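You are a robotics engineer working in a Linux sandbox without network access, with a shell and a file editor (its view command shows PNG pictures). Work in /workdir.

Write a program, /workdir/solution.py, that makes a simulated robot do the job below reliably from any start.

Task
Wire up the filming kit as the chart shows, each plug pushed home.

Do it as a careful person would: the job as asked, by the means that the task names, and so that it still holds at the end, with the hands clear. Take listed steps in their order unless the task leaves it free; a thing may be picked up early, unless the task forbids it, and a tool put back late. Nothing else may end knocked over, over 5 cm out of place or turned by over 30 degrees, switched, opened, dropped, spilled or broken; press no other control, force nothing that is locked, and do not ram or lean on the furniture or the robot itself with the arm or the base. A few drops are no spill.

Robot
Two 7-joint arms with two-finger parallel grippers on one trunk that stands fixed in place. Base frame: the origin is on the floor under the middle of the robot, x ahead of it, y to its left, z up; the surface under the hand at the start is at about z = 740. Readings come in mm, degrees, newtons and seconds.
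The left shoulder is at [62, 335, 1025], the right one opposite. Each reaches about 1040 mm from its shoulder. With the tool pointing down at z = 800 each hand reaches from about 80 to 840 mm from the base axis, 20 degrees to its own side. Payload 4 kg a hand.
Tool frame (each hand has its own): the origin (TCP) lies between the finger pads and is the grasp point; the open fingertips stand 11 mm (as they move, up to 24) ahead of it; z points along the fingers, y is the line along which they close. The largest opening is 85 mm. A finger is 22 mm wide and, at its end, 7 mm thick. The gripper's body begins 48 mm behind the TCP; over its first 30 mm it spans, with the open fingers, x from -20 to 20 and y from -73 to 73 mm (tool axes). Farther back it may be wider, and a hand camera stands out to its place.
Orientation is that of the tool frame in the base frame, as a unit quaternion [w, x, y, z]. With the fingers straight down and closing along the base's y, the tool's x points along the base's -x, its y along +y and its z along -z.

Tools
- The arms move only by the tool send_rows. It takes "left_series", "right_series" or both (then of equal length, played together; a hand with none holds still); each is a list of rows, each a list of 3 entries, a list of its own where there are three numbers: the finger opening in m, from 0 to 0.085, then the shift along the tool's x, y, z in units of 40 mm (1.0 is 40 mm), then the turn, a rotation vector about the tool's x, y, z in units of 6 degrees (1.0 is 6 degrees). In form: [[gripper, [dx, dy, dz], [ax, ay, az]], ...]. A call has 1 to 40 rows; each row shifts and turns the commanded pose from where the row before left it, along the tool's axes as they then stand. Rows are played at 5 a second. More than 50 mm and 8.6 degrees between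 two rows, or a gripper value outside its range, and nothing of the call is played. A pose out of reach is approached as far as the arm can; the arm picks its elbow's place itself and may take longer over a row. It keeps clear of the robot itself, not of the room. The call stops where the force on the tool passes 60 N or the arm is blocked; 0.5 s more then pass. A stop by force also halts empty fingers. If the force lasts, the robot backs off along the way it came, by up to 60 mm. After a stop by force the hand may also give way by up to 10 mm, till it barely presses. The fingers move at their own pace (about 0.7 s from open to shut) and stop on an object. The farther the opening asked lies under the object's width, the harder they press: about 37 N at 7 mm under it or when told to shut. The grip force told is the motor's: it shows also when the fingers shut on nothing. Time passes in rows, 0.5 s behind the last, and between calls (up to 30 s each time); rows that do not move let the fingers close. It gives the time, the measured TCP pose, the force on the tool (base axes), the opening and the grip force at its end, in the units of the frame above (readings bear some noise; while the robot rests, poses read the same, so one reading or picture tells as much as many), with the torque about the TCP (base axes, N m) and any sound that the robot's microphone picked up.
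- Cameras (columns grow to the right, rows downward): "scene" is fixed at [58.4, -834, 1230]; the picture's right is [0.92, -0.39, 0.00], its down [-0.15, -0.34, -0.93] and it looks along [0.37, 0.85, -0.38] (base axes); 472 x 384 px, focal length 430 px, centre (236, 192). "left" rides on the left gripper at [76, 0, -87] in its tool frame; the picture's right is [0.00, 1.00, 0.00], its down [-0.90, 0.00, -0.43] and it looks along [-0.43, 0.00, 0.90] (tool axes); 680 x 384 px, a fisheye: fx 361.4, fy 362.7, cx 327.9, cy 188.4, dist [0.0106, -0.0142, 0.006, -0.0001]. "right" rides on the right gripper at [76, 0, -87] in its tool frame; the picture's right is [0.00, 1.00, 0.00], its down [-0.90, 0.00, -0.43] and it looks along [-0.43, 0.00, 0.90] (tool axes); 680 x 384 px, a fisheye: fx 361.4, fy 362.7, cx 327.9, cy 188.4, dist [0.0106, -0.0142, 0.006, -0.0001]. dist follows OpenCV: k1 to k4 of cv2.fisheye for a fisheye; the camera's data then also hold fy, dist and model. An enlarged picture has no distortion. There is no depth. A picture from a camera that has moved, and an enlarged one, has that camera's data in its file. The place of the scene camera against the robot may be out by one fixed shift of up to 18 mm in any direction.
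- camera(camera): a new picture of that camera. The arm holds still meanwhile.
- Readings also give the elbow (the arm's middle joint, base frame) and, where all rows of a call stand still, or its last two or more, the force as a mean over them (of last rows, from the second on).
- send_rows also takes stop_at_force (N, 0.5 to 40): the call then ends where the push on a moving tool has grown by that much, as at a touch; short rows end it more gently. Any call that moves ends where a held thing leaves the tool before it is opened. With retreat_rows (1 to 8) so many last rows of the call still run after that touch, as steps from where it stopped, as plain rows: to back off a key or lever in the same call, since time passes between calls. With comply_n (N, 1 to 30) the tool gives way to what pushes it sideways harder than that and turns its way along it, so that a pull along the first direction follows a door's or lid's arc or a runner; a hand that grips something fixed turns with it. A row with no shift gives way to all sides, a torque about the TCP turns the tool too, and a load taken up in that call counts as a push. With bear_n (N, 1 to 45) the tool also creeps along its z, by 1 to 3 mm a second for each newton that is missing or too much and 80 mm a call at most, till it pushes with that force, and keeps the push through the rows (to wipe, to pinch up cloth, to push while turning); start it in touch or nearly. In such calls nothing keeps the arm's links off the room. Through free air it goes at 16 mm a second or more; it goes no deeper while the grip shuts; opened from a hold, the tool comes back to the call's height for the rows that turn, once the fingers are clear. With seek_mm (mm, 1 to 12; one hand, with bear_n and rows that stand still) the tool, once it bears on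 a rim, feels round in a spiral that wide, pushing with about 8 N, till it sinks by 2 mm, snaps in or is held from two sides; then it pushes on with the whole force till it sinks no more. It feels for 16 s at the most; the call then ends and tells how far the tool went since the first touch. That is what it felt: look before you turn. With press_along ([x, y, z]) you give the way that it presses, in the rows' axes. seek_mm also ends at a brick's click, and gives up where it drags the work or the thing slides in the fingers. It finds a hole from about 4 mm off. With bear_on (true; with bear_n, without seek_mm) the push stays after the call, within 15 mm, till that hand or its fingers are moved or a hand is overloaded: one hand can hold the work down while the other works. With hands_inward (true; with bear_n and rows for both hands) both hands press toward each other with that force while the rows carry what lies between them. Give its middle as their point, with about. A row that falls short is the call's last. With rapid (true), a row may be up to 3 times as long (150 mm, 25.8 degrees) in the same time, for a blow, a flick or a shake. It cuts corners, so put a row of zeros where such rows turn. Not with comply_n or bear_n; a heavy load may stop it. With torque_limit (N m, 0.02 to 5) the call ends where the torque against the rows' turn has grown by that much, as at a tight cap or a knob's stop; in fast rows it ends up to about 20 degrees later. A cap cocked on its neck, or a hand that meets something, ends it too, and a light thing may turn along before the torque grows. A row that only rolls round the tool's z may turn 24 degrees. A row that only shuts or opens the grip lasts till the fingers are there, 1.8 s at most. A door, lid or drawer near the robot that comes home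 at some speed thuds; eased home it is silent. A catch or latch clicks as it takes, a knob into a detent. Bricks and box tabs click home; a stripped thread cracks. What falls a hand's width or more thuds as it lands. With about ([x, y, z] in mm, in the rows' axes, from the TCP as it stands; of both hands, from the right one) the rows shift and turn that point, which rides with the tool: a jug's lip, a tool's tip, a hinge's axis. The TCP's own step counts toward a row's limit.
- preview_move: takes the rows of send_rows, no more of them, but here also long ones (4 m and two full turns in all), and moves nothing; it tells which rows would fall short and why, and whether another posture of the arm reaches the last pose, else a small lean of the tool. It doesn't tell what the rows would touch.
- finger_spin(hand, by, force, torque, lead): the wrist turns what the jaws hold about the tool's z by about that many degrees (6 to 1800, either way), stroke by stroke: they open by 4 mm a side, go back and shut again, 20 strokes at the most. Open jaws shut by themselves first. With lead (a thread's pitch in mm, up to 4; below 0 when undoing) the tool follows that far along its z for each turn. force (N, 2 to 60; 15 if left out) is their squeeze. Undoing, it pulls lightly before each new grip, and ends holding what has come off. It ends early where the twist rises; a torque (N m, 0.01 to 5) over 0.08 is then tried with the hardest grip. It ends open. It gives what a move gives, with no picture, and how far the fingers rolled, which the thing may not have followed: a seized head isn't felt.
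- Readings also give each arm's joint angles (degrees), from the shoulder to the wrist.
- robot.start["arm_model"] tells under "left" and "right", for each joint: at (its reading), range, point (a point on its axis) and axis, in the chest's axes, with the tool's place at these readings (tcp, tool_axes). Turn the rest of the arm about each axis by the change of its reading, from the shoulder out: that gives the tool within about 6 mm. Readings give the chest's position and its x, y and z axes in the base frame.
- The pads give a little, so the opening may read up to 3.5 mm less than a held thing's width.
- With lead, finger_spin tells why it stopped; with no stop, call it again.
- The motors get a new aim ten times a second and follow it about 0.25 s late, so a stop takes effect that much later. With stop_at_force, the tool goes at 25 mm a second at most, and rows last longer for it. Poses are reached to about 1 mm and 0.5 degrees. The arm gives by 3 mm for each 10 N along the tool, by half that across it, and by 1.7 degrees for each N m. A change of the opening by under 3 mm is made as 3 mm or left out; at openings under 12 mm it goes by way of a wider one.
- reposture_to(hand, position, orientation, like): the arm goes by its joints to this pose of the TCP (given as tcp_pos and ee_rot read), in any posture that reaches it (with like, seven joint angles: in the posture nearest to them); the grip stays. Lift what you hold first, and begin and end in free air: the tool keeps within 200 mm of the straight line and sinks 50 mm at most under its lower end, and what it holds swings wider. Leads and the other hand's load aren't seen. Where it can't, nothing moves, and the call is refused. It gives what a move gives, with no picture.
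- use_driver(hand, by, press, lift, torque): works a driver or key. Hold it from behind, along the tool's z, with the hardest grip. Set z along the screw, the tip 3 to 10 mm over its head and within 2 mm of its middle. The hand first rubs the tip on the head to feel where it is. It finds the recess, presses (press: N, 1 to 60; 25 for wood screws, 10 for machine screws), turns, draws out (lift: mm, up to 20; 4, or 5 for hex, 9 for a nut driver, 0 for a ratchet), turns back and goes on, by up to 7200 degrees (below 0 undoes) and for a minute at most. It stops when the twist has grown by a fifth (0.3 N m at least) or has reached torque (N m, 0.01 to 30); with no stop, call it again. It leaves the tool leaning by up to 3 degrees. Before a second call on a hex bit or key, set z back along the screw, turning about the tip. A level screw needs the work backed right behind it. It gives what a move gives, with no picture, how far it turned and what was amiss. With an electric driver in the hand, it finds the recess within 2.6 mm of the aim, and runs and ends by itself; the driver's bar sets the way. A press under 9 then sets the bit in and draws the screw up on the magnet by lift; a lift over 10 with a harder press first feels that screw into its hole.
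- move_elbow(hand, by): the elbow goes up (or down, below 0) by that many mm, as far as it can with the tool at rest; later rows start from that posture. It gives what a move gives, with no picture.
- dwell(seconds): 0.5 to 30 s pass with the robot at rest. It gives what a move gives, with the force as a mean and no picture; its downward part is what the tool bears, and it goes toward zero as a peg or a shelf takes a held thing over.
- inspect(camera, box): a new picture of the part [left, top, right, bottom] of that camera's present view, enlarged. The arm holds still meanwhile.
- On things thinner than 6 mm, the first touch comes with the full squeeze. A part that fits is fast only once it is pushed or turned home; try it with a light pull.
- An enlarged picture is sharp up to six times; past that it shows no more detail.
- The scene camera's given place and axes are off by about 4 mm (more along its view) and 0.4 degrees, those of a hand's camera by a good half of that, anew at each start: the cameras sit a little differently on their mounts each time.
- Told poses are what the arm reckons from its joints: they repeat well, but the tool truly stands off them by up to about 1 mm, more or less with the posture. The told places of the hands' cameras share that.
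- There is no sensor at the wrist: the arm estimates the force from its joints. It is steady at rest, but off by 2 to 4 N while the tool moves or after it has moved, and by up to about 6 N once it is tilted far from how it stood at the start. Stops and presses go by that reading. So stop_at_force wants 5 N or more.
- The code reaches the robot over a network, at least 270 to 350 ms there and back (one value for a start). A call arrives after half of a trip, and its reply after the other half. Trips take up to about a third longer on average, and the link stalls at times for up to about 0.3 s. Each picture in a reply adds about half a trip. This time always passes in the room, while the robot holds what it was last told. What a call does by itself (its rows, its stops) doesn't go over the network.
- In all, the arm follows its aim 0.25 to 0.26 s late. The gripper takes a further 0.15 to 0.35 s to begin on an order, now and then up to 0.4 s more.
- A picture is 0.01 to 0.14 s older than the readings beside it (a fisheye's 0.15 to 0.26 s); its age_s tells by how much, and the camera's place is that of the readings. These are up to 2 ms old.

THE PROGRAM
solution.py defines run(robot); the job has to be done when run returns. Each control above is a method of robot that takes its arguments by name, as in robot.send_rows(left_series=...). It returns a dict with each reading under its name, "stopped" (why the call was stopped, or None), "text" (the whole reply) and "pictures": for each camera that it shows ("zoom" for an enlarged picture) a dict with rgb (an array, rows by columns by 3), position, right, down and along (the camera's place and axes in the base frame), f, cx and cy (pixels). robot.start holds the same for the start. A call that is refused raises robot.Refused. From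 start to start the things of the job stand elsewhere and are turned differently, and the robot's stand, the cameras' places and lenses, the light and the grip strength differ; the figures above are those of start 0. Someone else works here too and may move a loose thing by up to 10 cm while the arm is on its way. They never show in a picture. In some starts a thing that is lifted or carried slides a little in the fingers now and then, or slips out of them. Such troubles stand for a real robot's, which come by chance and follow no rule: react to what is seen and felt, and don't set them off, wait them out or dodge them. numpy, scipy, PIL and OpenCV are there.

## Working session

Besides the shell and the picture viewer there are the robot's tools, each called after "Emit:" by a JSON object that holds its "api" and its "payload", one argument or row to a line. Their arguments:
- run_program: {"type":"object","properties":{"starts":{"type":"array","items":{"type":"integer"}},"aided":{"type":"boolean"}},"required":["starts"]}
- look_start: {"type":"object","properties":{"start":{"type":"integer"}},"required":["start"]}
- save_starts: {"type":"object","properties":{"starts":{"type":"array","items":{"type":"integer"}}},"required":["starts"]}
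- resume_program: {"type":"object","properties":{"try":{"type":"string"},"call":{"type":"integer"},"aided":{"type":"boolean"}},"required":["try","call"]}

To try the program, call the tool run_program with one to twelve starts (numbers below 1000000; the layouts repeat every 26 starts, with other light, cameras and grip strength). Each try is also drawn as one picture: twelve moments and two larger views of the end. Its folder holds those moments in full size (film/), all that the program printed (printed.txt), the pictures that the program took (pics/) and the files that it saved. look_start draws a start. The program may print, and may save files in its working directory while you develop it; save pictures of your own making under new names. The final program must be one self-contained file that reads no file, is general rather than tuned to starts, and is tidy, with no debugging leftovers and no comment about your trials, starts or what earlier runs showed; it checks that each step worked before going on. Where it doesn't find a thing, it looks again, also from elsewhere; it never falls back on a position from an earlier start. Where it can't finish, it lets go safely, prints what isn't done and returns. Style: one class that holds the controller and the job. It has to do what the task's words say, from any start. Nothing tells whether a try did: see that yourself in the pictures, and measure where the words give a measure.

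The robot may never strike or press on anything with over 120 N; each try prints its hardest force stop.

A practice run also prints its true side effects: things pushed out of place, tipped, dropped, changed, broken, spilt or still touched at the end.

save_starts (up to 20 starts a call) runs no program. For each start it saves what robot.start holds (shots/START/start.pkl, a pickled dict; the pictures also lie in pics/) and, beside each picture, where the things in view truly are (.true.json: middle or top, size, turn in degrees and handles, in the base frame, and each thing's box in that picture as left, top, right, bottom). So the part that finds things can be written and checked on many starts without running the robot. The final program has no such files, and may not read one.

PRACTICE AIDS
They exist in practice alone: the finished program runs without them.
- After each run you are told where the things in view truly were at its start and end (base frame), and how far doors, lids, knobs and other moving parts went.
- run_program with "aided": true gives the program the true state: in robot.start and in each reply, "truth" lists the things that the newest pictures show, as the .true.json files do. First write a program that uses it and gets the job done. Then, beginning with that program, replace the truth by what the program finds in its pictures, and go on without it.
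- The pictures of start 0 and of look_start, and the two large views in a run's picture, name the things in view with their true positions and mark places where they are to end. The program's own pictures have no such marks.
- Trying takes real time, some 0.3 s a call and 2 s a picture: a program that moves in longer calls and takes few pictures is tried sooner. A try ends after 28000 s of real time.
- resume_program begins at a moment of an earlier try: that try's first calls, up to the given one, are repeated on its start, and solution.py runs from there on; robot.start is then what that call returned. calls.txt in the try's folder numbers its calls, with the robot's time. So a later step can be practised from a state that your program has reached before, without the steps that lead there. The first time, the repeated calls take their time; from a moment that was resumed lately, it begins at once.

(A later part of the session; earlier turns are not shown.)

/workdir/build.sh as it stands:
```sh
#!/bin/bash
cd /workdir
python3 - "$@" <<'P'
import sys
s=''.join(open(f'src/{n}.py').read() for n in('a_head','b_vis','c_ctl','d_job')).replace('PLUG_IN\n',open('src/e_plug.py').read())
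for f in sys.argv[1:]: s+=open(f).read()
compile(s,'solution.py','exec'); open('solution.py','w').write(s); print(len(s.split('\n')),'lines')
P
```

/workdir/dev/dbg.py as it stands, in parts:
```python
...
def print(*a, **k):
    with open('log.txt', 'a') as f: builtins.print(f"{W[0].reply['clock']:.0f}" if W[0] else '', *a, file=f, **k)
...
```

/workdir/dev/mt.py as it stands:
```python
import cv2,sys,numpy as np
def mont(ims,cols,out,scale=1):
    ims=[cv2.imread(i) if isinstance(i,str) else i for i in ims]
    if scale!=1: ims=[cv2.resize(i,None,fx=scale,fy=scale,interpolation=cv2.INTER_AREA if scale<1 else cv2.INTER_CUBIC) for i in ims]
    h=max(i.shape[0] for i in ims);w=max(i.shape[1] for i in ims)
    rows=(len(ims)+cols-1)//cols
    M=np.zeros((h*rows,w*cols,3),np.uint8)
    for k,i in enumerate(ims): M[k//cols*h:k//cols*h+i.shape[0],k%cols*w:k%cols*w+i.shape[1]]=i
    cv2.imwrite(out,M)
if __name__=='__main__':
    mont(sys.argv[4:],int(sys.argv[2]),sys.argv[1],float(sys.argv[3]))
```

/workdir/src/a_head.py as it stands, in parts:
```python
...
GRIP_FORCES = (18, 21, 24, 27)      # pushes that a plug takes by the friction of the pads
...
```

```bash
cd /workdir; cat > dev/opt.py <<'E'
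MOST_STEPS=6; GRIP_FORCES=()
CHART={c:CHART[c] for c in ('white','blue','red','yellow')}
E
./build.sh dev/dbg.py dev/opt.py; sed -i 's/for a in re.findall(r. P(\\w\[+-\]).,l))/for a in [])/' dev/pp.py; cat > dev/pp.py <<'E'
import sys,re
for f in sys.argv[1:]:
    cur='';print('==',f.split('/')[1])
    for l in open(f):
        n=[[float(x) for x in g.split()] for g in re.findall(r'\[([^\]]*)\]',l)] if ' push ' in l or ' lined ' in l else 0
        if ' lined ' in l: cur+=f" L({n[0][1]:.1f},{n[0][2]:.1f})"
        elif ' push ' in l: cur+=f" {n[0][0]:.1f}:{-n[2][0]:.0f}"+'!'*('SNAP' in l); last=n
        elif ' gap ' in l: print(cur,'| yz',last[0][1:] if cur else '','->',' '.join(l.split()[2:])); cur=''
        elif 'Setback' in l: print(cur,l.strip()); cur=''
E
```

```text
1163 lines
```

Emit:
{"api": "run_program", "payload": {
  "starts": [0,3,5,8,10,13],
  "aided": true
}}

```text
start 0: the program ran to its end; ended at 481 s after 253 calls; force stops 0; side effects: none; picture: runs/012_start0/film.png
truly, at the start (base frame, mm): red lead middle [367.0, -380.0, 744.0]; red plug middle [259.0, -297.0, 746.0], turned 43.0 degrees; red plug middle [295.0, -263.0, 746.0], turned 37.0 degrees; white lead middle [388.0, 201.0, 744.0]; white plug middle [289.0, 108.0, 744.0], turned 150.0 degrees; white plug middle [341.0, 71.0, 745.0], turned 148.0 degrees; blue lead middle [392.0, 130.0, 744.0]; blue plug middle [383.0, -9.0, 746.0], turned -170.0 degrees; blue plug middle [443.0, 2.0, 746.0], turned -173.0 degrees; yellow lead middle [417.0, -354.0, 744.0]; yellow plug middle [402.0, -214.0, 746.0], turned -5.0 degrees; yellow plug middle [461.0, -221.0, 746.0], turned -7.0 degrees; wiring chart middle [769.0, -164.0, 873.0], turned -94.0 degrees
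truly, at the end (base frame, mm): red lead middle [367.0, -380.0, 744.0]; red plug middle [259.0, -297.0, 746.0], turned 43.0 degrees; red plug middle [295.0, -263.0, 746.0], turned 37.0 degrees; white lead middle [390.0, 168.0, 753.0]; white plug middle [278.0, 99.0, 744.0], turned 158.0 degrees; white plug middle [483.0, 55.0, 789.0], turned -90.0 degrees; blue lead middle [411.0, -8.0, 753.0]; blue plug middle [322.0, -74.0, 746.0], turned 172.0 degrees; blue plug middle [484.0, -130.0, 790.0], turned -90.0 degrees; yellow lead middle [417.0, -354.0, 744.0]; yellow plug middle [402.0, -214.0, 746.0], turned -5.0 degrees; yellow plug middle [461.0, -221.0, 746.0], turned -7.0 degrees
IDEO, LIGHT POWER, BATTERY LIGHT, CAMERA MIC, RECEIVER OUT.

start 3: the program ran to its end; ended at 509 s after 266 calls; force stops 0; side effects: none; picture: runs/012_start3/film.png
truly, at the start (base frame, mm): red lead middle [356.0, -254.0, 744.0]; red plug middle [257.0, -157.0, 746.0], turned 35.0 degrees; red plug middle [308.0, -124.0, 746.0], turned 32.0 degrees; white lead middle [369.0, 236.0, 743.0]; white plug middle [329.0, 103.0, 744.0], turned 176.0 degrees; white plug middle [390.0, 104.0, 745.0], turned 174.0 degrees; blue lead middle [394.0, 98.0, 743.0]; blue plug middle [394.0, -41.0, 746.0], turned -167.0 degrees; blue plug middle [452.0, -28.0, 746.0], turned -167.0 degrees; yellow lead middle [344.0, -283.0, 745.0]; yellow plug middle [390.0, -150.0, 746.0], turned -31.0 degrees; yellow plug middle [440.0, -181.0, 746.0], turned -39.0 degrees
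truly, at the end (base frame, mm): red lead middle [356.0, -255.0, 744.0]; red plug middle [257.0, -157.0, 746.0], turned 35.0 degrees; red plug middle [308.0, -124.0, 746.0], turned 32.0 degrees; white lead middle [353.0, -3.0, 767.0]; white plug middle [483.0, -60.0, 790.0], turned -90.0 degrees; white plug middle [483.0, 55.0, 788.0], turned -90.0 degrees; blue lead middle [360.0, -30.0, 758.0]; blue plug middle [484.0, -130.0, 790.0], turned 89.0 degrees; blue plug middle [276.0, -8.0, 751.0], turned 8.0 degrees; yellow lead middle [338.0, -344.0, 754.0]; yellow plug middle [390.0, -152.0, 746.0], turned -27.0 degrees; yellow plug middle [487.0, -450.0, 790.0], turned -90.0 degrees
me in CAMERA VIDEO, LIGHT POWER, BATTERY LIGHT, CAMERA MIC.

start 5: the program ran to its end; ended at 451 s after 232 calls; force stops 0; side effects: none; picture: runs/012_start5/film.png
truly, at the start (base frame, mm): red lead middle [418.0, -319.0, 743.0]; red plug middle [386.0, -185.0, 746.0], turned 1.0 degrees; red plug middle [446.0, -184.0, 746.0], turned 1.0 degrees; white lead middle [281.0, 310.0, 742.0]; white plug middle [301.0, 174.0, 744.0], turned -159.0 degrees; white plug middle [357.0, 196.0, 744.0], turned -159.0 degrees; blue lead middle [410.0, 182.0, 743.0]; blue plug middle [377.0, 45.0, 746.0], turned -174.0 degrees; blue plug middle [437.0, 51.0, 746.0], turned -174.0 degrees; yellow lead middle [496.0, -201.0, 743.0]; yellow plug middle [477.0, -62.0, 746.0], turned -4.0 degrees; yellow plug middle [536.0, -66.0, 746.0], turned -7.0 degrees
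truly, at the end (base frame, mm): red lead middle [418.0, -319.0, 743.0]; red plug middle [386.0, -185.0, 746.0], turned 1.0 degrees; red plug middle [446.0, -184.0, 746.0], turned 1.0 degrees; white lead middle [404.0, 140.0, 765.0]; white plug middle [533.0, 90.0, 790.0], turned -90.0 degrees; white plug middle [533.0, 205.0, 789.0], turned -90.0 degrees; blue lead middle [404.0, -28.0, 766.0]; blue plug middle [534.0, -90.0, 790.0], turned -90.0 degrees; blue plug middle [534.0, 20.0, 791.0], turned -90.0 degrees; yellow lead middle [472.0, -202.0, 754.0]; yellow plug middle [537.0, -141.0, 790.0], turned -89.0 degrees; yellow plug middle [536.0, -67.0, 746.0], turned -13.0 degrees
o plug is home in LIGHT POWER, BATTERY LIGHT, RECEIVER OUT.

start 8: the program ran to its end; ended at 350 s after 158 calls; force stops 0; side effects: none; picture: runs/012_start8/film.png
truly, at the start (base frame, mm): red lead middle [303.0, -229.0, 743.0]; red plug middle [337.0, -95.0, 746.0], turned -27.0 degrees; red plug middle [391.0, -122.0, 746.0], turned -27.0 degrees; white lead middle [303.0, 178.0, 743.0]; white plug middle [275.0, 44.0, 744.0], turned -179.0 degrees; white plug middle [335.0, 44.0, 744.0], turned -179.0 degrees; blue lead middle [440.0, 151.0, 743.0]; blue plug middle [407.0, 17.0, 746.0], turned 179.0 degrees; blue plug middle [467.0, 15.0, 746.0], turned 179.0 degrees; yellow lead middle [440.0, -396.0, 743.0]; yellow plug middle [378.0, -283.0, 746.0], turned 33.0 degrees; yellow plug middle [428.0, -251.0, 746.0], turned 33.0 degrees; wiring chart middle [772.0, -58.0, 873.0], turned -90.0 degrees
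truly, at the end (base frame, mm): red lead middle [296.0, -226.0, 743.0]; red plug middle [338.0, -95.0, 746.0], turned -27.0 degrees; red plug middle [389.0, -123.0, 746.0], turned -33.0 degrees; white lead middle [346.0, 19.0, 747.0]; white plug middle [473.0, -58.0, 745.0], turned -108.0 degrees; white plug middle [477.0, 62.0, 749.0], turned -90.0 degrees; blue lead middle [440.0, 151.0, 743.0]; blue plug middle [407.0, 17.0, 746.0], turned 179.0 degrees; blue plug middle [465.0, 15.0, 746.0], turned 179.0 degrees; yellow lead middle [392.0, -51.0, 746.0]; yellow plug middle [319.0, -263.0, 746.0], turned 163.0 degrees; yellow plug middle [359.0, 176.0, 746.0], turned 17.0 degrees
IDEO, LIGHT POWER, BATTERY LIGHT, CAMERA MIC, RECEIVER OUT.

start 10: the program ran to its end; ended at 710 s after 398 calls; force stops 0; side effects: none; picture: runs/012_start10/film.png
truly, at the start (base frame, mm): red lead middle [278.0, -292.0, 743.0]; red plug middle [244.0, -158.0, 746.0], turned 2.0 degrees; red plug middle [304.0, -157.0, 746.0], turned 2.0 degrees; white lead middle [241.0, 131.0, 742.0]; white plug middle [288.0, 3.0, 744.0], turned -147.0 degrees; white plug middle [339.0, 35.0, 744.0], turned -147.0 degrees; blue lead middle [445.0, 292.0, 743.0]; blue plug middle [386.0, 176.0, 746.0], turned 154.0 degrees; blue plug middle [440.0, 150.0, 746.0], turned 154.0 degrees; yellow lead middle [451.0, -179.0, 743.0]; yellow plug middle [411.0, -52.0, 746.0], turned 17.0 degrees; yellow plug middle [469.0, -35.0, 746.0], turned 17.0 degrees
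truly, at the end (base frame, mm): red lead middle [278.0, -292.0, 743.0]; red plug middle [244.0, -158.0, 746.0], turned 2.0 degrees; red plug middle [304.0, -157.0, 746.0], turned 2.0 degrees; white lead middle [262.0, 133.0, 742.0]; white plug middle [386.0, 92.0, 744.0], turned -88.0 degrees; white plug middle [397.0, 213.0, 744.0], turned -65.0 degrees; blue lead middle [422.0, 67.0, 754.0]; blue plug middle [294.0, 136.0, 746.0], turned 73.0 degrees; blue plug middle [484.0, 20.0, 789.0], turned -90.0 degrees; yellow lead middle [451.0, -179.0, 743.0]; yellow plug middle [411.0, -52.0, 746.0], turned 17.0 degrees; yellow plug middle [469.0, -35.0, 746.0], turned 17.0 degrees
IDEO, LIGHT POWER, BATTERY LIGHT, CAMERA MIC, RECEIVER OUT.

start 13: the program ran to its end; ended at 468 s after 227 calls; force stops 0; side effects: none; picture: runs/012_start13/film.png
truly, at the start (base frame, mm): red lead middle [313.0, -223.0, 744.0]; red plug middle [251.0, -97.0, 746.0], turned 15.0 degrees; red plug middle [311.0, -85.0, 746.0], turned 13.0 degrees; white lead middle [235.0, 170.0, 742.0]; white plug middle [272.0, 39.0, 744.0], turned -152.0 degrees; white plug middle [325.0, 67.0, 744.0], turned -152.0 degrees; blue lead middle [464.0, 210.0, 743.0]; blue plug middle [434.0, 104.0, 746.0], turned 144.0 degrees; blue plug middle [482.0, 69.0, 746.0], turned 144.0 degrees; yellow lead middle [371.0, -272.0, 744.0]; yellow plug middle [357.0, -132.0, 746.0], turned -6.0 degrees; yellow plug middle [417.0, -138.0, 746.0], turned -7.0 degrees; wiring chart middle [689.0, -84.0, 873.0], turned -94.0 degrees
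truly, at the end (base frame, mm): red lead middle [309.0, -223.0, 744.0]; red plug middle [251.0, -97.0, 746.0], turned 15.0 degrees; red plug middle [311.0, -85.0, 746.0], turned 13.0 degrees; white lead middle [353.0, 99.0, 765.0]; white plug middle [483.0, 40.0, 789.0], turned -91.0 degrees; white plug middle [483.0, 154.0, 789.0], turned -89.0 degrees; blue lead middle [348.0, 126.0, 748.0]; blue plug middle [369.0, 11.0, 746.0], turned -173.0 degrees; blue plug middle [485.0, 62.0, 746.0], turned -160.0 degrees; yellow lead middle [325.0, -325.0, 754.0]; yellow plug middle [357.0, -159.0, 746.0], turned -14.0 degrees; yellow plug middle [487.0, -351.0, 790.0], turned -89.0 degrees
IDEO, CAMERA VIDEO, LIGHT POWER, BATTERY LIGHT, CAMERA MIC.
```

```bash
cd /workdir; python3 dev/pp.py runs/012_start*/log.txt | cut -c1-600; grep -h -m1 SNAP runs/012_start5/log.txt
```

```text
== 012_start0
 L(-0.6,-0.6) -9.6:-0 -7.6:0 -5.8:1 -4.5:4 -4.5:6 -4.5:8 -4.5:11 -4.5:14 -4.4:16 | yz [0.2, 1.0] -> MONITOR VIDEO None z11 T[ 469.4 -151.3 746. ] -40 90
 98 Setback: no blue plug shows in MONITOR VIDEO.
 L(-0.7,-0.1) -9.3:-0 -7.7:-1 -5.6:-0 -5.7:4 -5.7:7 -5.7:10 -5.7:13 -5.7:17 | yz [-0.2, 0.7] -> MONITOR VIDEO None z18 T[ 458.3 -157.4 746. ] -46 90
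 158 Setback: no blue plug shows in MONITOR VIDEO.
 L(0.6,0.3) -8.7:-0 -6.3:-1 -5.5:1 -5.0:2 -4.5:4 -3.7:8 -3.6:10 -3.4:12 -2.3:13 -2.2:15 | yz [-0.1, -1.0] -> MONITOR VIDEO 4.7 z25 T[ 479.5 -127.1 790. ] -8 90
 -0.9:-0 2.6:-1 6.3:-0 | yz [-0.9, 0.7] -> MONITOR VIDEO None z26 T[ 439.4 -143.3 746. ] -42 89
 235 Setback: no blue plug shows in MONITOR VIDEO.
 L(0.3,0.3) -9.3:-0 -7.6:-0 -6.5:0 -6.0:3 -5.0:4 -5.0:6 -4.4:8 -4.2:11 -2.9:13 -2.8:15 | yz [-0.4, -0.4] -> MONITOR VIDEO 4.46 z33 T[ 479.5 -127.1 790. ] -7 89
 -0.6:2 3.0:2 7.0:1 | yz [-1.0, 1.4] -> MONITOR VIDEO None z34 T[ 433.3 -145.4 746. ] -59 89
 317 Setback: no blue plug shows in MONITOR VIDEO.
 L(0.2,0.9) -6.5:2 -5.1:3 -4.6:4 -3.4:6 -3.1:7 -2.1:10 -0.2:9! 0.7:11 | yz [0.2, -0.8] -> BATTERY SCREEN 0.02 z43 T[484.8 55. 789. ] 0 92
 L(0.9,0.3) -7.9:2 -6.9:5 -6.8:6 -6.3:8 -6.0:11 -5.0:16 -4.6:17 -3.7:18 -3.7:18 | yz [-0.1, -0.5] -> MONITOR VIDEO 4.98 z52 T[ 480.5 -130. 790. ] 0 91
 -4.7:5 -4.8:11 -4.8:14 -4.6:17 -0.3:18! -0.3:24 | yz [1.1, 0.6] -> MONITOR VIDEO 0.02 z53 T[ 484.5 -130. 790. ] 0 90
== 012_start10
 L(0.2,0.0) -7.9:3 -7.5:4 -6.7:6 -6.6:8 -6.2:10 -5.9:12 -4.8:13 -4.9:16 L(-0.2,-0.4) -8.1:-1 -7.3:3 -6.8:4 -6.6:7 -6.5:10 -5.5:13 -5.4:15 L(-0.6,-0.1) -7.4:1 -7.4:4 -7.4:6 -7.4:10 -7.4:14 -7.4:15 L(0.3,0.3) -7.7:1 -7.7:4 -7.7:8 -7.7:10 -7.7:14 L(-0.1,0.6) -7.8:-0 -7.3:1 -7.3:4 -7.5:7 -7.4:10 -7.5:14 206 Setback: the plug did not find the opening of BATTERY SCREEN.
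 L(-0.6,0.3) -6.9:1 -6.5:2 -5.9:4 -5.8:10 -5.8:11 -4.3:11 -4.3:13 L(-0.3,0.0) -7.2:1 -6.7:2 -6.0:4 -5.5:7 -5.1:11 -4.4:13 -4.3:14 L(0.3,-0.3) -7.7:-1 -6.5:1 -6.5:2 -6.5:7 -6.4:9 -6.6:13 -6.5:16 L(0.3,0.3) -7.0:0 -6.6:3 -6.6:7 -6.6:10 -6.7:14 -6.6:16 L(0.6,-0.1) -7.5:1 -6.5:2 -6.5:4 -6.5:6 -6.5:8 -6.6:14 -6.7:16 344 Setback: the plug did not find the opening of MONITOR POWER.
 L(0.6,-0.0) -7.7:1 -7.3:2 -6.6:4 -5.7:8 -5.4:9 -5.0:13 -3.8:16 -3.9:18 L(-0.5,0.2) -6.5:-1 -6.2:4 -6.0:3 -5.6:8 -5.2:10 -4.3:12 -4.3:14 L(0.1,-0.1) -7.1:1 -6.6:3 -6.6:7 -6.7:12 -6.7:14 -6.7:17 L(-0.7,-0.0) -7.5:1 -6.6:5 -6.6:6 -6.7:9 -6.7:13 -6.6:16 -6.7:20 L(0.3,-0.2) -7.1:0 -6.6:2 -6.7:7 -6.7:10 -6.8:12 -6.7:17 472 Setback: the plug did not find the opening of BATTERY SCREEN.
 L(-0.2,0.0) -8.5:2 -8.0:4 -7.2:6 -7.1:8 -6.8:10 -5.7:12 -5.7:12 -5.0:15 | yz [-0.1, -0.4] -> MONITOR VIDEO 5.49 z39 T[480.5 20. 790. ] 1 90
 -6.7:8 -6.7:12 -6.5:16 -6.1:21 -5.5:25 -2.2:25! -1.8:29 | yz [-1.3, 2.3] -> MONITOR VIDEO 1.25 z40 T[484.5 20. 789. ] 0 93
 L(0.1,-0.2) -7.8:1 -7.3:2 -6.4:6 -6.3:7 -6.0:8 -5.9:12 -4.9:15 -4.8:17 L(0.3,0.2) -7.4:1 -7.3:5 -7.3:8 -7.3:11 -7.2:15 -7.3:18 L(-0.1,-1.0) -7.3:3 -7.4:5 -7.3:9 -7.4:12 -7.3:15 -7.3:19 L(0.0,-0.1) -7.3:3 -7.3:4 -7.2:7 -7.3:9 -7.3:12 -7.2:15 L(0.9,0.2) -7.3:2 -7.4:4 -7.3:6 -7.3:7 -7.3:11 -7.3:14 694 Setback: the plug did not find the opening of MONITOR POWER.
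== 012_start13
 L(0.5,-0.1) -13.5:-1 -11.5:1 -11.0:3 -9.9:5 -9.8:6 -7.0:4 -6.5:7 -5.7:11 -5.7:11 -5.0:13 | yz [0.3, 1.1] -> RECEIVER OUT 5.15 z11 T[ 480. -350. 790.] 1 89
 -5.1:5 -5.1:8 -5.0:12 -4.9:15 -4.8:19 -4.5:24 -0.4:22! 0.7:27 | yz [2.3, -0.2] -> RECEIVER OUT 0.97 z12 T[ 485. -351. 790.] 1 90
 212 Setback: the plug does not sit in the fingers as it did.
 L(-0.3,-0.1) -6.4:-0 -4.8:2 -4.8:5 -4.8:8 -4.8:11 -4.9:13 -4.8:16 L(0.3,0.2) -6.3:-0 -5.2:2 -4.7:3 -4.1:7 -4.0:11 -4.0:11 -2.5:14 -2.5:16 | yz [0.1, 0.8] -> BATTERY SCREEN 4.39 z33 T[480.7 155. 789. ] -1 92
 -4.8:4 -4.8:8 -3.3:11 -3.0:13 -1.9:16 -1.1:17 -1.1:17 -0.6:21 2.2:22! 2.9:24 | yz [-0.7, -0.7] -> BATTERY SCREEN 1.99 z34 T[484.8 155. 788. ] 0 96
 L(-0.0,-0.7) -6.3:-0 -4.4:2 -4.5:5 -4.5:9 -4.5:11 -4.5:14 -4.4:17 L(-0.4,-0.2) -5.9:-0 -4.4:3 -3.8:4 -3.5:7 -2.2:9 -1.9:11 0.7:10! 1.9:14 | yz [0.6, 0.3] -> MONITOR POWER 1.32 z43 T[484.8 40. 789. ] 0 92
== 012_start3
 L(-0.3,0.1) -14.4:0 -13.4:2 -12.9:3 -11.8:6 -11.6:7 -10.6:8 -8.3:6 -7.9:10 -7.2:12 -7.1:15 | yz [0.8, 0.4] -> RECEIVER OUT 6.49 z18 T[ 479. -450. 789.] -1 92
 -5.9:6 -5.9:10 -5.9:14 -5.7:17 -5.1:21 -4.8:25 0.1:23! 0.3:31 | yz [-0.0, 1.1] -> RECEIVER OUT 0.54 z19 T[ 485. -450. 790.] 0 90
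 219 Setback: no way to carry it there.
 L(-0.1,-0.6) -8.6:-2 -7.2:1 -7.2:2 -6.5:4 -5.9:6 -5.4:11 -5.1:14 | yz [-0.2, -0.2] -> MONITOR VIDEO 5.46 z35 T[ 478.5 -130. 791. ] -180 89
 -5.1:5 -5.1:10 -5.0:14 -3.8:16 -3.7:18 -3.7:21 0.3:21! 0.8:26 | yz [-0.5, 1.0] -> MONITOR VIDEO -0.29 z36 T[ 483.5 -130. 791. ] -180 88
 L(-0.0,0.6) -4.7:-0 -4.3:3 -4.3:6 -4.3:10 -4.3:13 -4.3:16 L(-0.2,-0.0) -5.4:1 -4.3:4 -4.2:4 -3.7:7 -2.8:10 -2.8:11 -2.2:14 -1.7:17 | yz [0.1, 1.0] -> MONITOR POWER 3.82 z45 T[480.8 -60. 790. ] 0 91
 -3.8:7 -3.8:12 -3.8:16 0.1:14! 0.4:20 | yz [0.4, 1.4] -> MONITOR POWER -0.06 z46 T[484.7 -60. 790. ] -1 89
 L(0.2,0.4) -6.4:-1 -5.2:1 -4.7:2 -4.4:4 -3.9:8 -3.0:11 -2.7:12 -2.5:15 | yz [0.1, -0.5] -> BATTERY SCREEN 4.16 z55 T[480.8 55. 789. ] 0 93
 -2.9:4 -2.7:4 -2.0:7 -1.9:7 -1.1:12 -0.7:13 0.7:15 0.9:16 3.5:16! 3.8:20 | yz [0.4, -0.9] -> BATTERY SCREEN 1.18 z56 T[484.8 55. 788. ] 0 95
== 012_start5
 L(-0.4,-0.7) -14.6:0 -13.4:-0 -12.1:2 -11.7:3 -10.4:4 -9.2:4 -7.9:4 -7.4:5 -6.9:8 -6.2:11 -6.2:12 -5.2:15 -5.0:16 | yz [-0.2, 0.8] -> CAMERA MIC 4.31 z11 T[ 531. -140. 791.] -1 89
 -3.8:6 -3.7:9 -3.7:13 -3.7:17 -2.3:19 -1.4:19 -0.2:18! 0.2:19 | yz [0.8, 0.8] -> CAMERA MIC 0.13 z12 T[ 535. -141. 790.] 1 89
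 L(-0.2,-0.4) -6.6:2 -5.5:3 -5.2:4 -4.2:6 -3.9:7 -2.9:10 -2.5:10 0.5:10! 0.5:14 | yz [-0.4, -0.4] -> MONITOR POWER 0.26 z21 T[534.8 90. 790. ] 0 90
 L(0.3,-0.6) -6.5:2 -5.4:5 -5.1:6 -4.9:8 -3.7:10 -3.8:12 -0.9:10! -0.2:14 | yz [0.0, -0.5] -> BATTERY SCREEN 1.05 z36 T[534.8 205. 790. ] 0 91
 L(-0.6,-0.6) -7.9:2 -6.9:3 -6.3:6 -5.3:7 -5.2:7 -4.7:10 -0.8:10! 0.1:14 | yz [0.8, -0.1] -> CAMERA VIDEO 0.17 z45 T[534.5 -90. 790. ] 0 90
 L(0.2,0.8) -8.8:0 -7.1:1 -6.2:3 -5.7:4 -4.7:7 -4.7:7 -3.9:10 -3.8:10 -1.5:9 0.8:10! 0.8:15 | yz [0.2, -0.6] -> MONITOR VIDEO -0.33 z54 T[534.5 20. 791. ] 0 88
== 012_start8
 L(-0.5,0.3) -6.1:-1 -4.1:-1 -2.0:0 -2.1:4 -2.0:7 -2.0:10 -2.0:13 -2.0:15 | yz [0.3, 0.5] -> BATTERY SCREEN None z16 T[481.1 47.6 748. ] -53 85
 148 Setback: no white plug shows in BATTERY SCREEN.
 L(0.2,0.7) -5.8:0 -3.9:0 -1.4:-0 -1.3:4 -1.3:7 -1.3:11 -1.4:14 -1.4:19 | yz [0.3, 0.5] -> BATTERY SCREEN None z27 T[476.6 57.3 749. ] -25 77
 251 Setback: no white plug shows in BATTERY SCREEN.
 272 Setback: the plug is not where it was seen.
 L(-0.5,-0.3) -7.1:0 -4.8:-0 -2.9:-1 -1.4:1 -1.4:4 -1.4:8 -1.4:10 -1.5:13 -1.4:17 | yz [0.8, 0.1] -> MONITOR POWER None z41 T[474.7 -58.5 745. ] -18 88
 341 Setback: no white plug shows in MONITOR POWER.
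122    push [-0.2  0.8  0.8] [0.3 0.1 0.4] [-18.   2.  -0.] SNAP 'snap' 22 
```

```bash
cd /workdir; for s in 0 8 ; do echo "== $s"; grep -E " port | stereo| inhand|down yaw" runs/012_start$s/log.txt | cut -c1-190; done
```

```text
== 0
48   port z6 [ 496.6 -128.9  791.2] [-2.1  0.   1.2]
60   down yaw -53 open 50 cost 8 sq True [-0.2 -0.2  0.5]  [  34.   56.  -34.   89. -126.  -64. -145.] 29
60   stereo z8 [440.7   4.2 746. ] [-81.6   1.3   0.5] sh 0.68 T[443.1   1.5 746. ] -83 90
63   inhand z9 w 21.1 [-7.2 -0.7 26.9] d [ 7.5 -0.6 -0. ] [ 0.3 -1.5 -0.3] sh 0.79 [444.8  -2.2 745.8] T[446.3  -4.4 746. ] -52 90
74   inhand z10 w 21.1 [-8.6 -0.  29.4] d [ 2.1  0.6 -1.9] [-0.  -1.6 -0.3] sh 0.98 [ 449.5 -129.1  789.7] T[ 448.5 -130.   792. ] 0 90
112   port z13 [ 496.6 -128.9  791.2] [-2.1  0.   1.2]
126   down yaw -25 open 41 cost 4 sq True [-0.2 -0.4 -0.3]  [   3.   52.  -50.  118.  -95.  -55. -135.] 39
126   stereo z15 [ 467.3 -150.   746.6] [-39.6   1.8   1.8] sh 0.74 T[ 469.4 -151.3  746. ] -40 90
129   inhand z16 w 21.1 [-2.   0.1 23.7] d [ 1.7 -0.3 -0.4] [ 0.6 -1.3 -0.7] sh 0.75 [ 468.7 -150.9  746.1] T[ 470.5 -153.2  746. ] -25 90
135   inhand z17 w 21.1 [-2.9 -0.1 25.5] d [ 1.5 -0.2 -1.3] [-0.5 -0.9 -0.9] sh 0.87 [ 448.4 -129.2  789.5] T[ 448.5 -130.   791. ] 0 90
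172   port z20 [ 496.6 -128.9  791.2] [-2.1  0.   1.2]
184   down yaw -31 open 41 cost 4 sq True [ 1.1 -0.1 -0.4]  [   8.   49.  -44.  118. -100.  -52. -140.] 33
184   stereo z22 [ 456.4 -155.   746.8] [-46.    1.6   0.4] sh 0.92 T[ 458.3 -157.4  746. ] -46 90
186   inhand z23 w 21.1 [-0.8 -0.1 23.1] d [ 0.9 -0.8 -0.6] [ 0.9 -0.8 -0.3] sh 0.76 [ 456.7 -156.1  746.2] T[ 458.4 -158.3  746. ] -31 90
192   inhand z24 w 21.1 [-2.2 -0.1 24.6] d [ 1.8  0.  -0.9] [-0.5 -1.1  0.1] sh 0.87 [ 449.2 -129.3  790.4] T[ 449.5 -130.   791. ] -1 91
251   port z28 [ 496.6 -128.9  791.2] [-2.1  0.   1.2]
265   down yaw -42 open 35 cost 0 sq True [-0.2 -0.1  0.3]  [   8.   54.  -53.  116. -102.  -62. -150.] 41
265   stereo z30 [ 437.7 -141.   746.6] [-42.    2.1   0.1] sh 0.84 T[ 439.4 -143.3  746. ] -42 89
267   inhand z31 w 20.8 [-1.5 -0.3 23.7] d [ 0.5 -0.6 -0.4] [ 0.  -1.4 -0. ] sh 0.80 [ 437.6 -141.8  746.2] T[ 439.4 -144.3  746. ] -42 90
274   inhand z32 w 20.8 [-2.2 -0.2 25.1] d [ 1.2  0.1 -1.1] [-0.5 -4.1 -0.5] sh 0.84 [ 448.7 -128.7  790.2] T[ 449.5 -130.   791. ] 0 94
336   port z38 [501.8  53.7 788.4] [ 3.2 -1.4 -1.6]
349   down yaw -127 open 28 cost 0 sq True [ 0.1 -0.4  0.5]  [ -17.   76.  -80.  116. -110.  -58.   35.] 74
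349   stereo z40 [335.4  64.9 743.3] [-127.6    2.8   -0.7] sh 0.55 T[337.9  67.6 744. ] -128 90
352   inhand z41 w 13.9 [ 0.8 -0.2 26.5] d [ 0.4  0.2 -0.2] [ 0.4 -0.   0.3] sh 0.83 [335.3  64.5 743. ] T[337.9  67.6 745. ] -127 90
361   inhand z42 w 13.9 [ 2.  -0.9 26. ] d [-1.3 -0.7 -0.1] [-1.2 -0.8  0.1] sh 0.72 [454.1  53.2 787.6] T[451.7  54.  789. ] -1 93
402   port z47 [ 502.5 -131.3  788. ] [ 3.9 -2.4 -2. ]
414   down yaw -59 open 35 cost 0 sq True [1.  0.1 0.1]  [  21.   61.  -53.   96. -103.  -40.  -50.] 45
414   stereo z49 [ 434.1 -149.6  743.9] [-59.    3.6  -0.5] sh 0.79 T[ 433.3 -145.4  746. ] -59 89
417   inhand z50 w 21.1 [-0.5 -1.8 25.6] d [-0.5 -1.   0.5] [-0.7 -2.2  0.4] sh 0.95 [ 433.  -149.7  744.4] T[ 432.3 -145.4  746. ] -59 90
424   inhand z51 w 21.1 [ 0.1 -1.  25.6] d [-0.6  0.7 -0.3] [ 0.6 -0.1  0.2] sh 0.96 [ 452.9 -131.   787.8] T[ 449.5 -130.   790. ] 0 91
== 8
53   down yaw -57 open 26 cost 6 sq False [ 0.5  0.1 -0.1]  [  -7.   53.  -54.  123. -100.  -62. -159.] 41
53   stereo z6 [ 428.1 -248.3  747.6] [122.7  -1.1  -1.2] sh 0.83 T[ 429.1 -252.7  746. ] 123 90
100   port z10 [496.1  52.2 792. ] [-0.5 -2.   2. ]
113   down yaw -89 open 28 cost 0 sq True [ 0.1 -0.1 -0.2]  [-10.  60. -65. 129. -91. -35. -26.] 52
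113   stereo z12 [334.9  46.9 746.3] [-89.1   1.4   2.4] sh 0.54 T[335.   42.3 744. ] -89 90
115   inhand z13 w 14.0 [-2.   0.1 23.7] d [ 0.9  0.3 -0.1] [ 0.1 -0.3 -0.5] sh 0.60 [335.2  46.  746.2] T[335.   42.2 745. ] -90 90
124   inhand z14 w 14.0 [-3.4 -1.7 23.9] d [ 1.3 -1.8  0.4] [-0.8  0.4 -0.5] sh 0.59 [451.2  50.6 792.4] T[453.7  53.  791. ] -1 91
124   inhand z15 w 14.0 [-5.7 -1.8 26.7] d [ 4.5 -1.9 -1.4] [-0.7 -2.1 -0.9] sh 0.61 [454.4  50.5 790.6] T[453.7  53.  791. ] -1 91
170   down yaw -60 open 18 cost 6 sq False [ 0.7 -0.1  0.1]  [-22.  61. -65. 126. -86. -39. -45.] 53
202   port z21 [496.1  52.2 792. ] [-0.5 -2.   2. ]
214   down yaw -57 open 28 cost 0 sq True [ 0.3  0.2 -0.1]  [ 14.  56. -59. 125. -79. -43. -85.] 47
214   stereo z23 [329.9 -41.7 747. ] [-57.2   3.4  -1.4] sh 0.59 T[332.  -44.5 745. ] -57 88
216   inhand z24 w 14.0 [-1.1 -0.9 22.8] d [ 0.1 -0.3 -0.3] [-0.4 -0.1  0.4] sh 0.60 [329.7 -41.9 746.7] T[331.9 -43.5 745. ] -58 88
228   inhand z25 w 14.0 [-2.3 -1.6 23.3] d [ 1.3 -0.7 -0. ] [-0.2 -0.2  0.4] sh 0.47 [450.5  51.3 791.9] T[452.8  54.  791. ] 0 91
228   inhand z26 w 14.0 [-4.9 -1.8 26.4] d [ 4.9 -0.8 -1.9] [-0.1 -2.8  0.3] sh 0.67 [454.1  51.3 790. ] T[453.8  54.  791. ] 0 91
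289   port z35 [494.8 -62.6 792.4] [-1.9 -0.7  2.4]
301   down yaw -78 open 28 cost 0 sq True [-0.  -0.1  0. ]  [ 13.  66. -72. 128. -78. -52. -69.] 61
301   stereo z37 [261.2 -58.3 743.4] [-77.8  -0.5  -3.6] sh 0.67 T[262.4 -59.7 744. ] -78 90
303   inhand z38 w 14.0 [-3.6 -0.5 27. ] d [ 2.1 -0.6  0.2] [-0.5 -0.   1.1] sh 0.66 [261.1 -60.5 743.7] T[261.4 -60.7 745. ] -78 90
315   inhand z39 w 14.0 [-4.5 -1.8 26.8] d [ 0.7 -1.4  0.4] [-0.1 -0.6  0.7] sh 0.59 [449.1 -63.9 792.8] T[448.8 -62.  793. ] 0 90
315   inhand z40 w 14.0 [-4.3 -1.8 26.4] d [ 0.5 -1.3  0.7] [ 0.  -0.4  0.7] sh 0.68 [448.8 -63.9 793.1] T[448.8 -62.  793. ] 0 90
```

```bash
cd /workdir; grep -v " push " runs/012_start3/log.txt | sed -n '14,48p' | cut -c1-200; python3 - <<'P'
import pickle
for n in (26,30,33,35):
    d=pickle.load(open(f'runs/012_start3/z{n:03d}.pkl','rb'))
    print(n,[t for t in d['truth'] if t['name']=='blue plug'])
P
```

```text
94 STEP z11 (-16, 'take_plug', 'yellow', array([ 438., -182.,  746.])) edge 201.0
94   take right head 53 score 0.99 RECEIVER OUT
104   port z13 [ 500.1 -450.9  788. ] [ 0.2 -2.  -2. ]
108   swivel 37 37
108   close z14 [ 436.8 -183.5  746.3] [50.9  1.   0. ] sh 0.99 T[ 438.7 -182.6  746. ] 51 90
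116   down yaw 51 open 26 cost 0 sq True [-0. -0.  0.]  [-21.  46. -45. 132. -76. -18. -60.] 31
116   stereo z15 [ 436.9 -183.3  746. ] [50.9  1.5 -0.1] sh 0.85 T[ 438.7 -182.6  746. ] 51 90
118   inhand z16 w 11.5 [-1.6  0.9 24. ] d [-0.1  1.  -0.2] [0.5 0.  0. ] sh 0.82 [ 436.1 -182.7  745.8] T[ 436.7 -181.6  746. ] 51 90
133   inhand z17 w 11.5 [-1.8  0.6 24.1] d [ 0.2 -0.3 -0.1] [-0.2 -0.7 -0.1] sh 0.90 [ 446.4 -451.6  787.5] T[ 448. -451.  788.] 0 91
139    lined [-16.4  -0.3   0.1] [0.  0.2 0.2]
158   gap RECEIVER OUT 6.49 z18 T[ 479. -450.  789.] -1 92
182   gap RECEIVER OUT 0.54 z19 T[ 485. -450.  790.] 0 90
191 STEP z21 (26, 'take_plug', 'blue', array([279.,  29., 746.])) edge 201.0
191   take right head -165 score 0.97 CAMERA VIDEO
202   port z23 [ 501.4 -240.8  788.1] [ 1.5  0.2 -1.9]
209   swivel 82 82
209   close z24 [276.8  26.1 748.1] [-160.7    1.2   -0.3] sh 0.51 T[280.5  30.8 751. ] -160 67
217   down yaw -161 open 35 cost 0 sq True [ 0.1 -0.6  0.2]  [  14.   83.  -85.   91. -117.  -87.   96.] 83
217   stereo z25 [279.7  26.8 749.1] [-159.8   20.3    0.3] sh 0.46 T[280.5  30.8 751. ] -160 67
219   inhand z26 w 20.8 [ 0.5  1.7 21. ] d [ 0.5  1.9 -0.7] [0.6 2.1 0.1] sh 0.84 [280.2  24.9 748.2] T[281.5  27.8 752. ] -160 67
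219 Setback: no way to carry it there.
237 STEP z28 (28, 'take_plug', 'blue', array([363., -67., 746.])) edge 201.0
237   take left head -75 score 1.00 MONITOR VIDEO
246   port z30 [ 500.3 -128.7  791.8] [0.4 3.  1.8]
250   swivel 49 49
250   close z31 [364.9 -66.4 746.5] [-74.    1.1  -0.1] sh 0.98 T[361.9 -66.5 746. ] 106 90
258   down yaw -74 open 35 cost 0 sq True [ 0.5 -0.4  0.4]  [ 10.  58. -58. 115. -93. -35. -48.] 46
258   stereo z32 [364.8 -66.2 746.7] [-73.9   0.8  -0.3] sh 0.90 T[361.9 -66.5 746. ] 106 90
260   inhand z33 w 21.1 [-1.3  1.7 22.7] d [-0.   2.1  0.4] [-0.4  0.3  0.5] sh 0.94 [366.8 -65.6 747.2] T[363.9 -65.5 746. ] 105 90
270   inhand z34 w 21.1 [-1.8 -0.  23.1] d [ 0.6 -1.7 -0.2] [-0.1  0.1 -0.3] sh 0.94 [ 452.  -130.4  792. ] T[ 449.5 -132.   791. ] -180 91
275    lined [-11.1  -0.1  -0.6] [ 0.  -0.1  0.4]
291   gap MONITOR VIDEO 5.46 z35 T[ 478.5 -130.   791. ] -180 89
314   gap MONITOR VIDEO -0.29 z36 T[ 483.5 -130.   791. ] -180 88
322 STEP z38 (18, 'take_plug', 'white', array([287. ,  61. , 744.5])) edge 201.0
322   take left head -98 score 0.98 MONITOR POWER
26 [{'name': 'blue plug', 'centre': [362.0, -67.0, 746.0], 'size': [21.0, 12.0, 49.0], 'yaw': 16.0, 'tilt': 90, 'foot_top_z': [740.0, 752.0]}, {'name': 'blue plug', 'centre': [282.0, 28.0, 752.0], 'size': [21.0, 12.0, 49.0], 'yaw': 110.0, 'tilt': 67, 'foot_top_z': [737.0, 766.0]}]
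30 [{'name': 'blue plug', 'centre': [362.0, -67.0, 746.0], 'size': [21.0, 12.0, 49.0], 'yaw': 16.0, 'tilt': 90, 'foot_top_z': [740.0, 752.0]}, {'name': 'blue plug', 'centre': [282.0, 29.0, 751.0], 'size': [21.0, 12.0, 49.0], 'yaw': 109.0, 'tilt': 67, 'foot_top_z': [737.0, 766.0]}]
33 [{'name': 'blue plug', 'centre': [364.0, -66.0, 746.0], 'size': [21.0, 12.0, 49.0], 'yaw': 15.0, 'tilt': 90, 'foot_top_z': [740.0, 752.0]}, {'name': 'blue plug', 'centre': [282.0, 29.0, 751.0], 'size': [21.0, 12.0, 49.0], 'yaw': 109.0, 'tilt': 67, 'foot_top_z': [737.0, 766.0]}]
35 [{'name': 'blue plug', 'centre': [479.0, -130.0, 791.0], 'size': [21.0, 12.0, 49.0], 'yaw': 90.0, 'tilt': 89, 'foot_top_z': [784.0, 797.0]}, {'name': 'blue plug', 'centre': [273.0, 6.0, 752.0], 'size': [21.0, 12.0, 49.0], 'yaw': 24.0, 'tilt': 66, 'foot_top_z': [736.0, 767.0]}]
```

```bash
cd /workdir; grep -v " push " runs/012_start3/log.txt | sed -n '4,13p' | cut -c1-200; cat dev/pk.py | head -20; python3 dev/pk.py v/a.png 3 0.5 runs/012_start3/z0{05,06,24,31,33,35}.png
```

```text
35 STEP z4 (-27, 'take_plug', 'blue', array([455., -29., 746.])) edge 201.0
35   take right head -75 score 1.00 MONITOR VIDEO
46   port z6 [ 501.  -130.8  788.7] [ 1.2  0.9 -1.3]
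51   swivel 28 40
51   close z7 [456.3 -30.8 741.8] [-78.   -0.4   0.1] sh 0.98 T[452.1 -28.5 746. ] -77 90
53   swivel 40 40
53   close z8 [456.6 -30.  742. ] [-77.9  -0.2  -0.2] sh 0.97 T[452.1 -28.5 746. ] -77 90
60   down yaw -33 open 64 cost 11 sq False [-0.3 -0.3 -0.3]  [  20.   58.  -49.  100. -107.  -65. -138.] 41
60   stereo z9 [455.9 -29.6 743.6] [-77.3   0.7  -2.7] sh 0.74 T[452.1 -28.5 746. ] -77 90
63   set_down w 35.5 [281.6  31.8 766.2] -111
import sys,pickle; sys.path.insert(0,'dev')
from mt import mont
ims=[list(pickle.load(open(f,'rb'))['pictures'].values())[0]['rgb'][:,:,::-1] if f.endswith('pkl') else f for f in sys.argv[4:]]
mont(ims,int(sys.argv[2]),sys.argv[1],float(sys.argv[3]))
```

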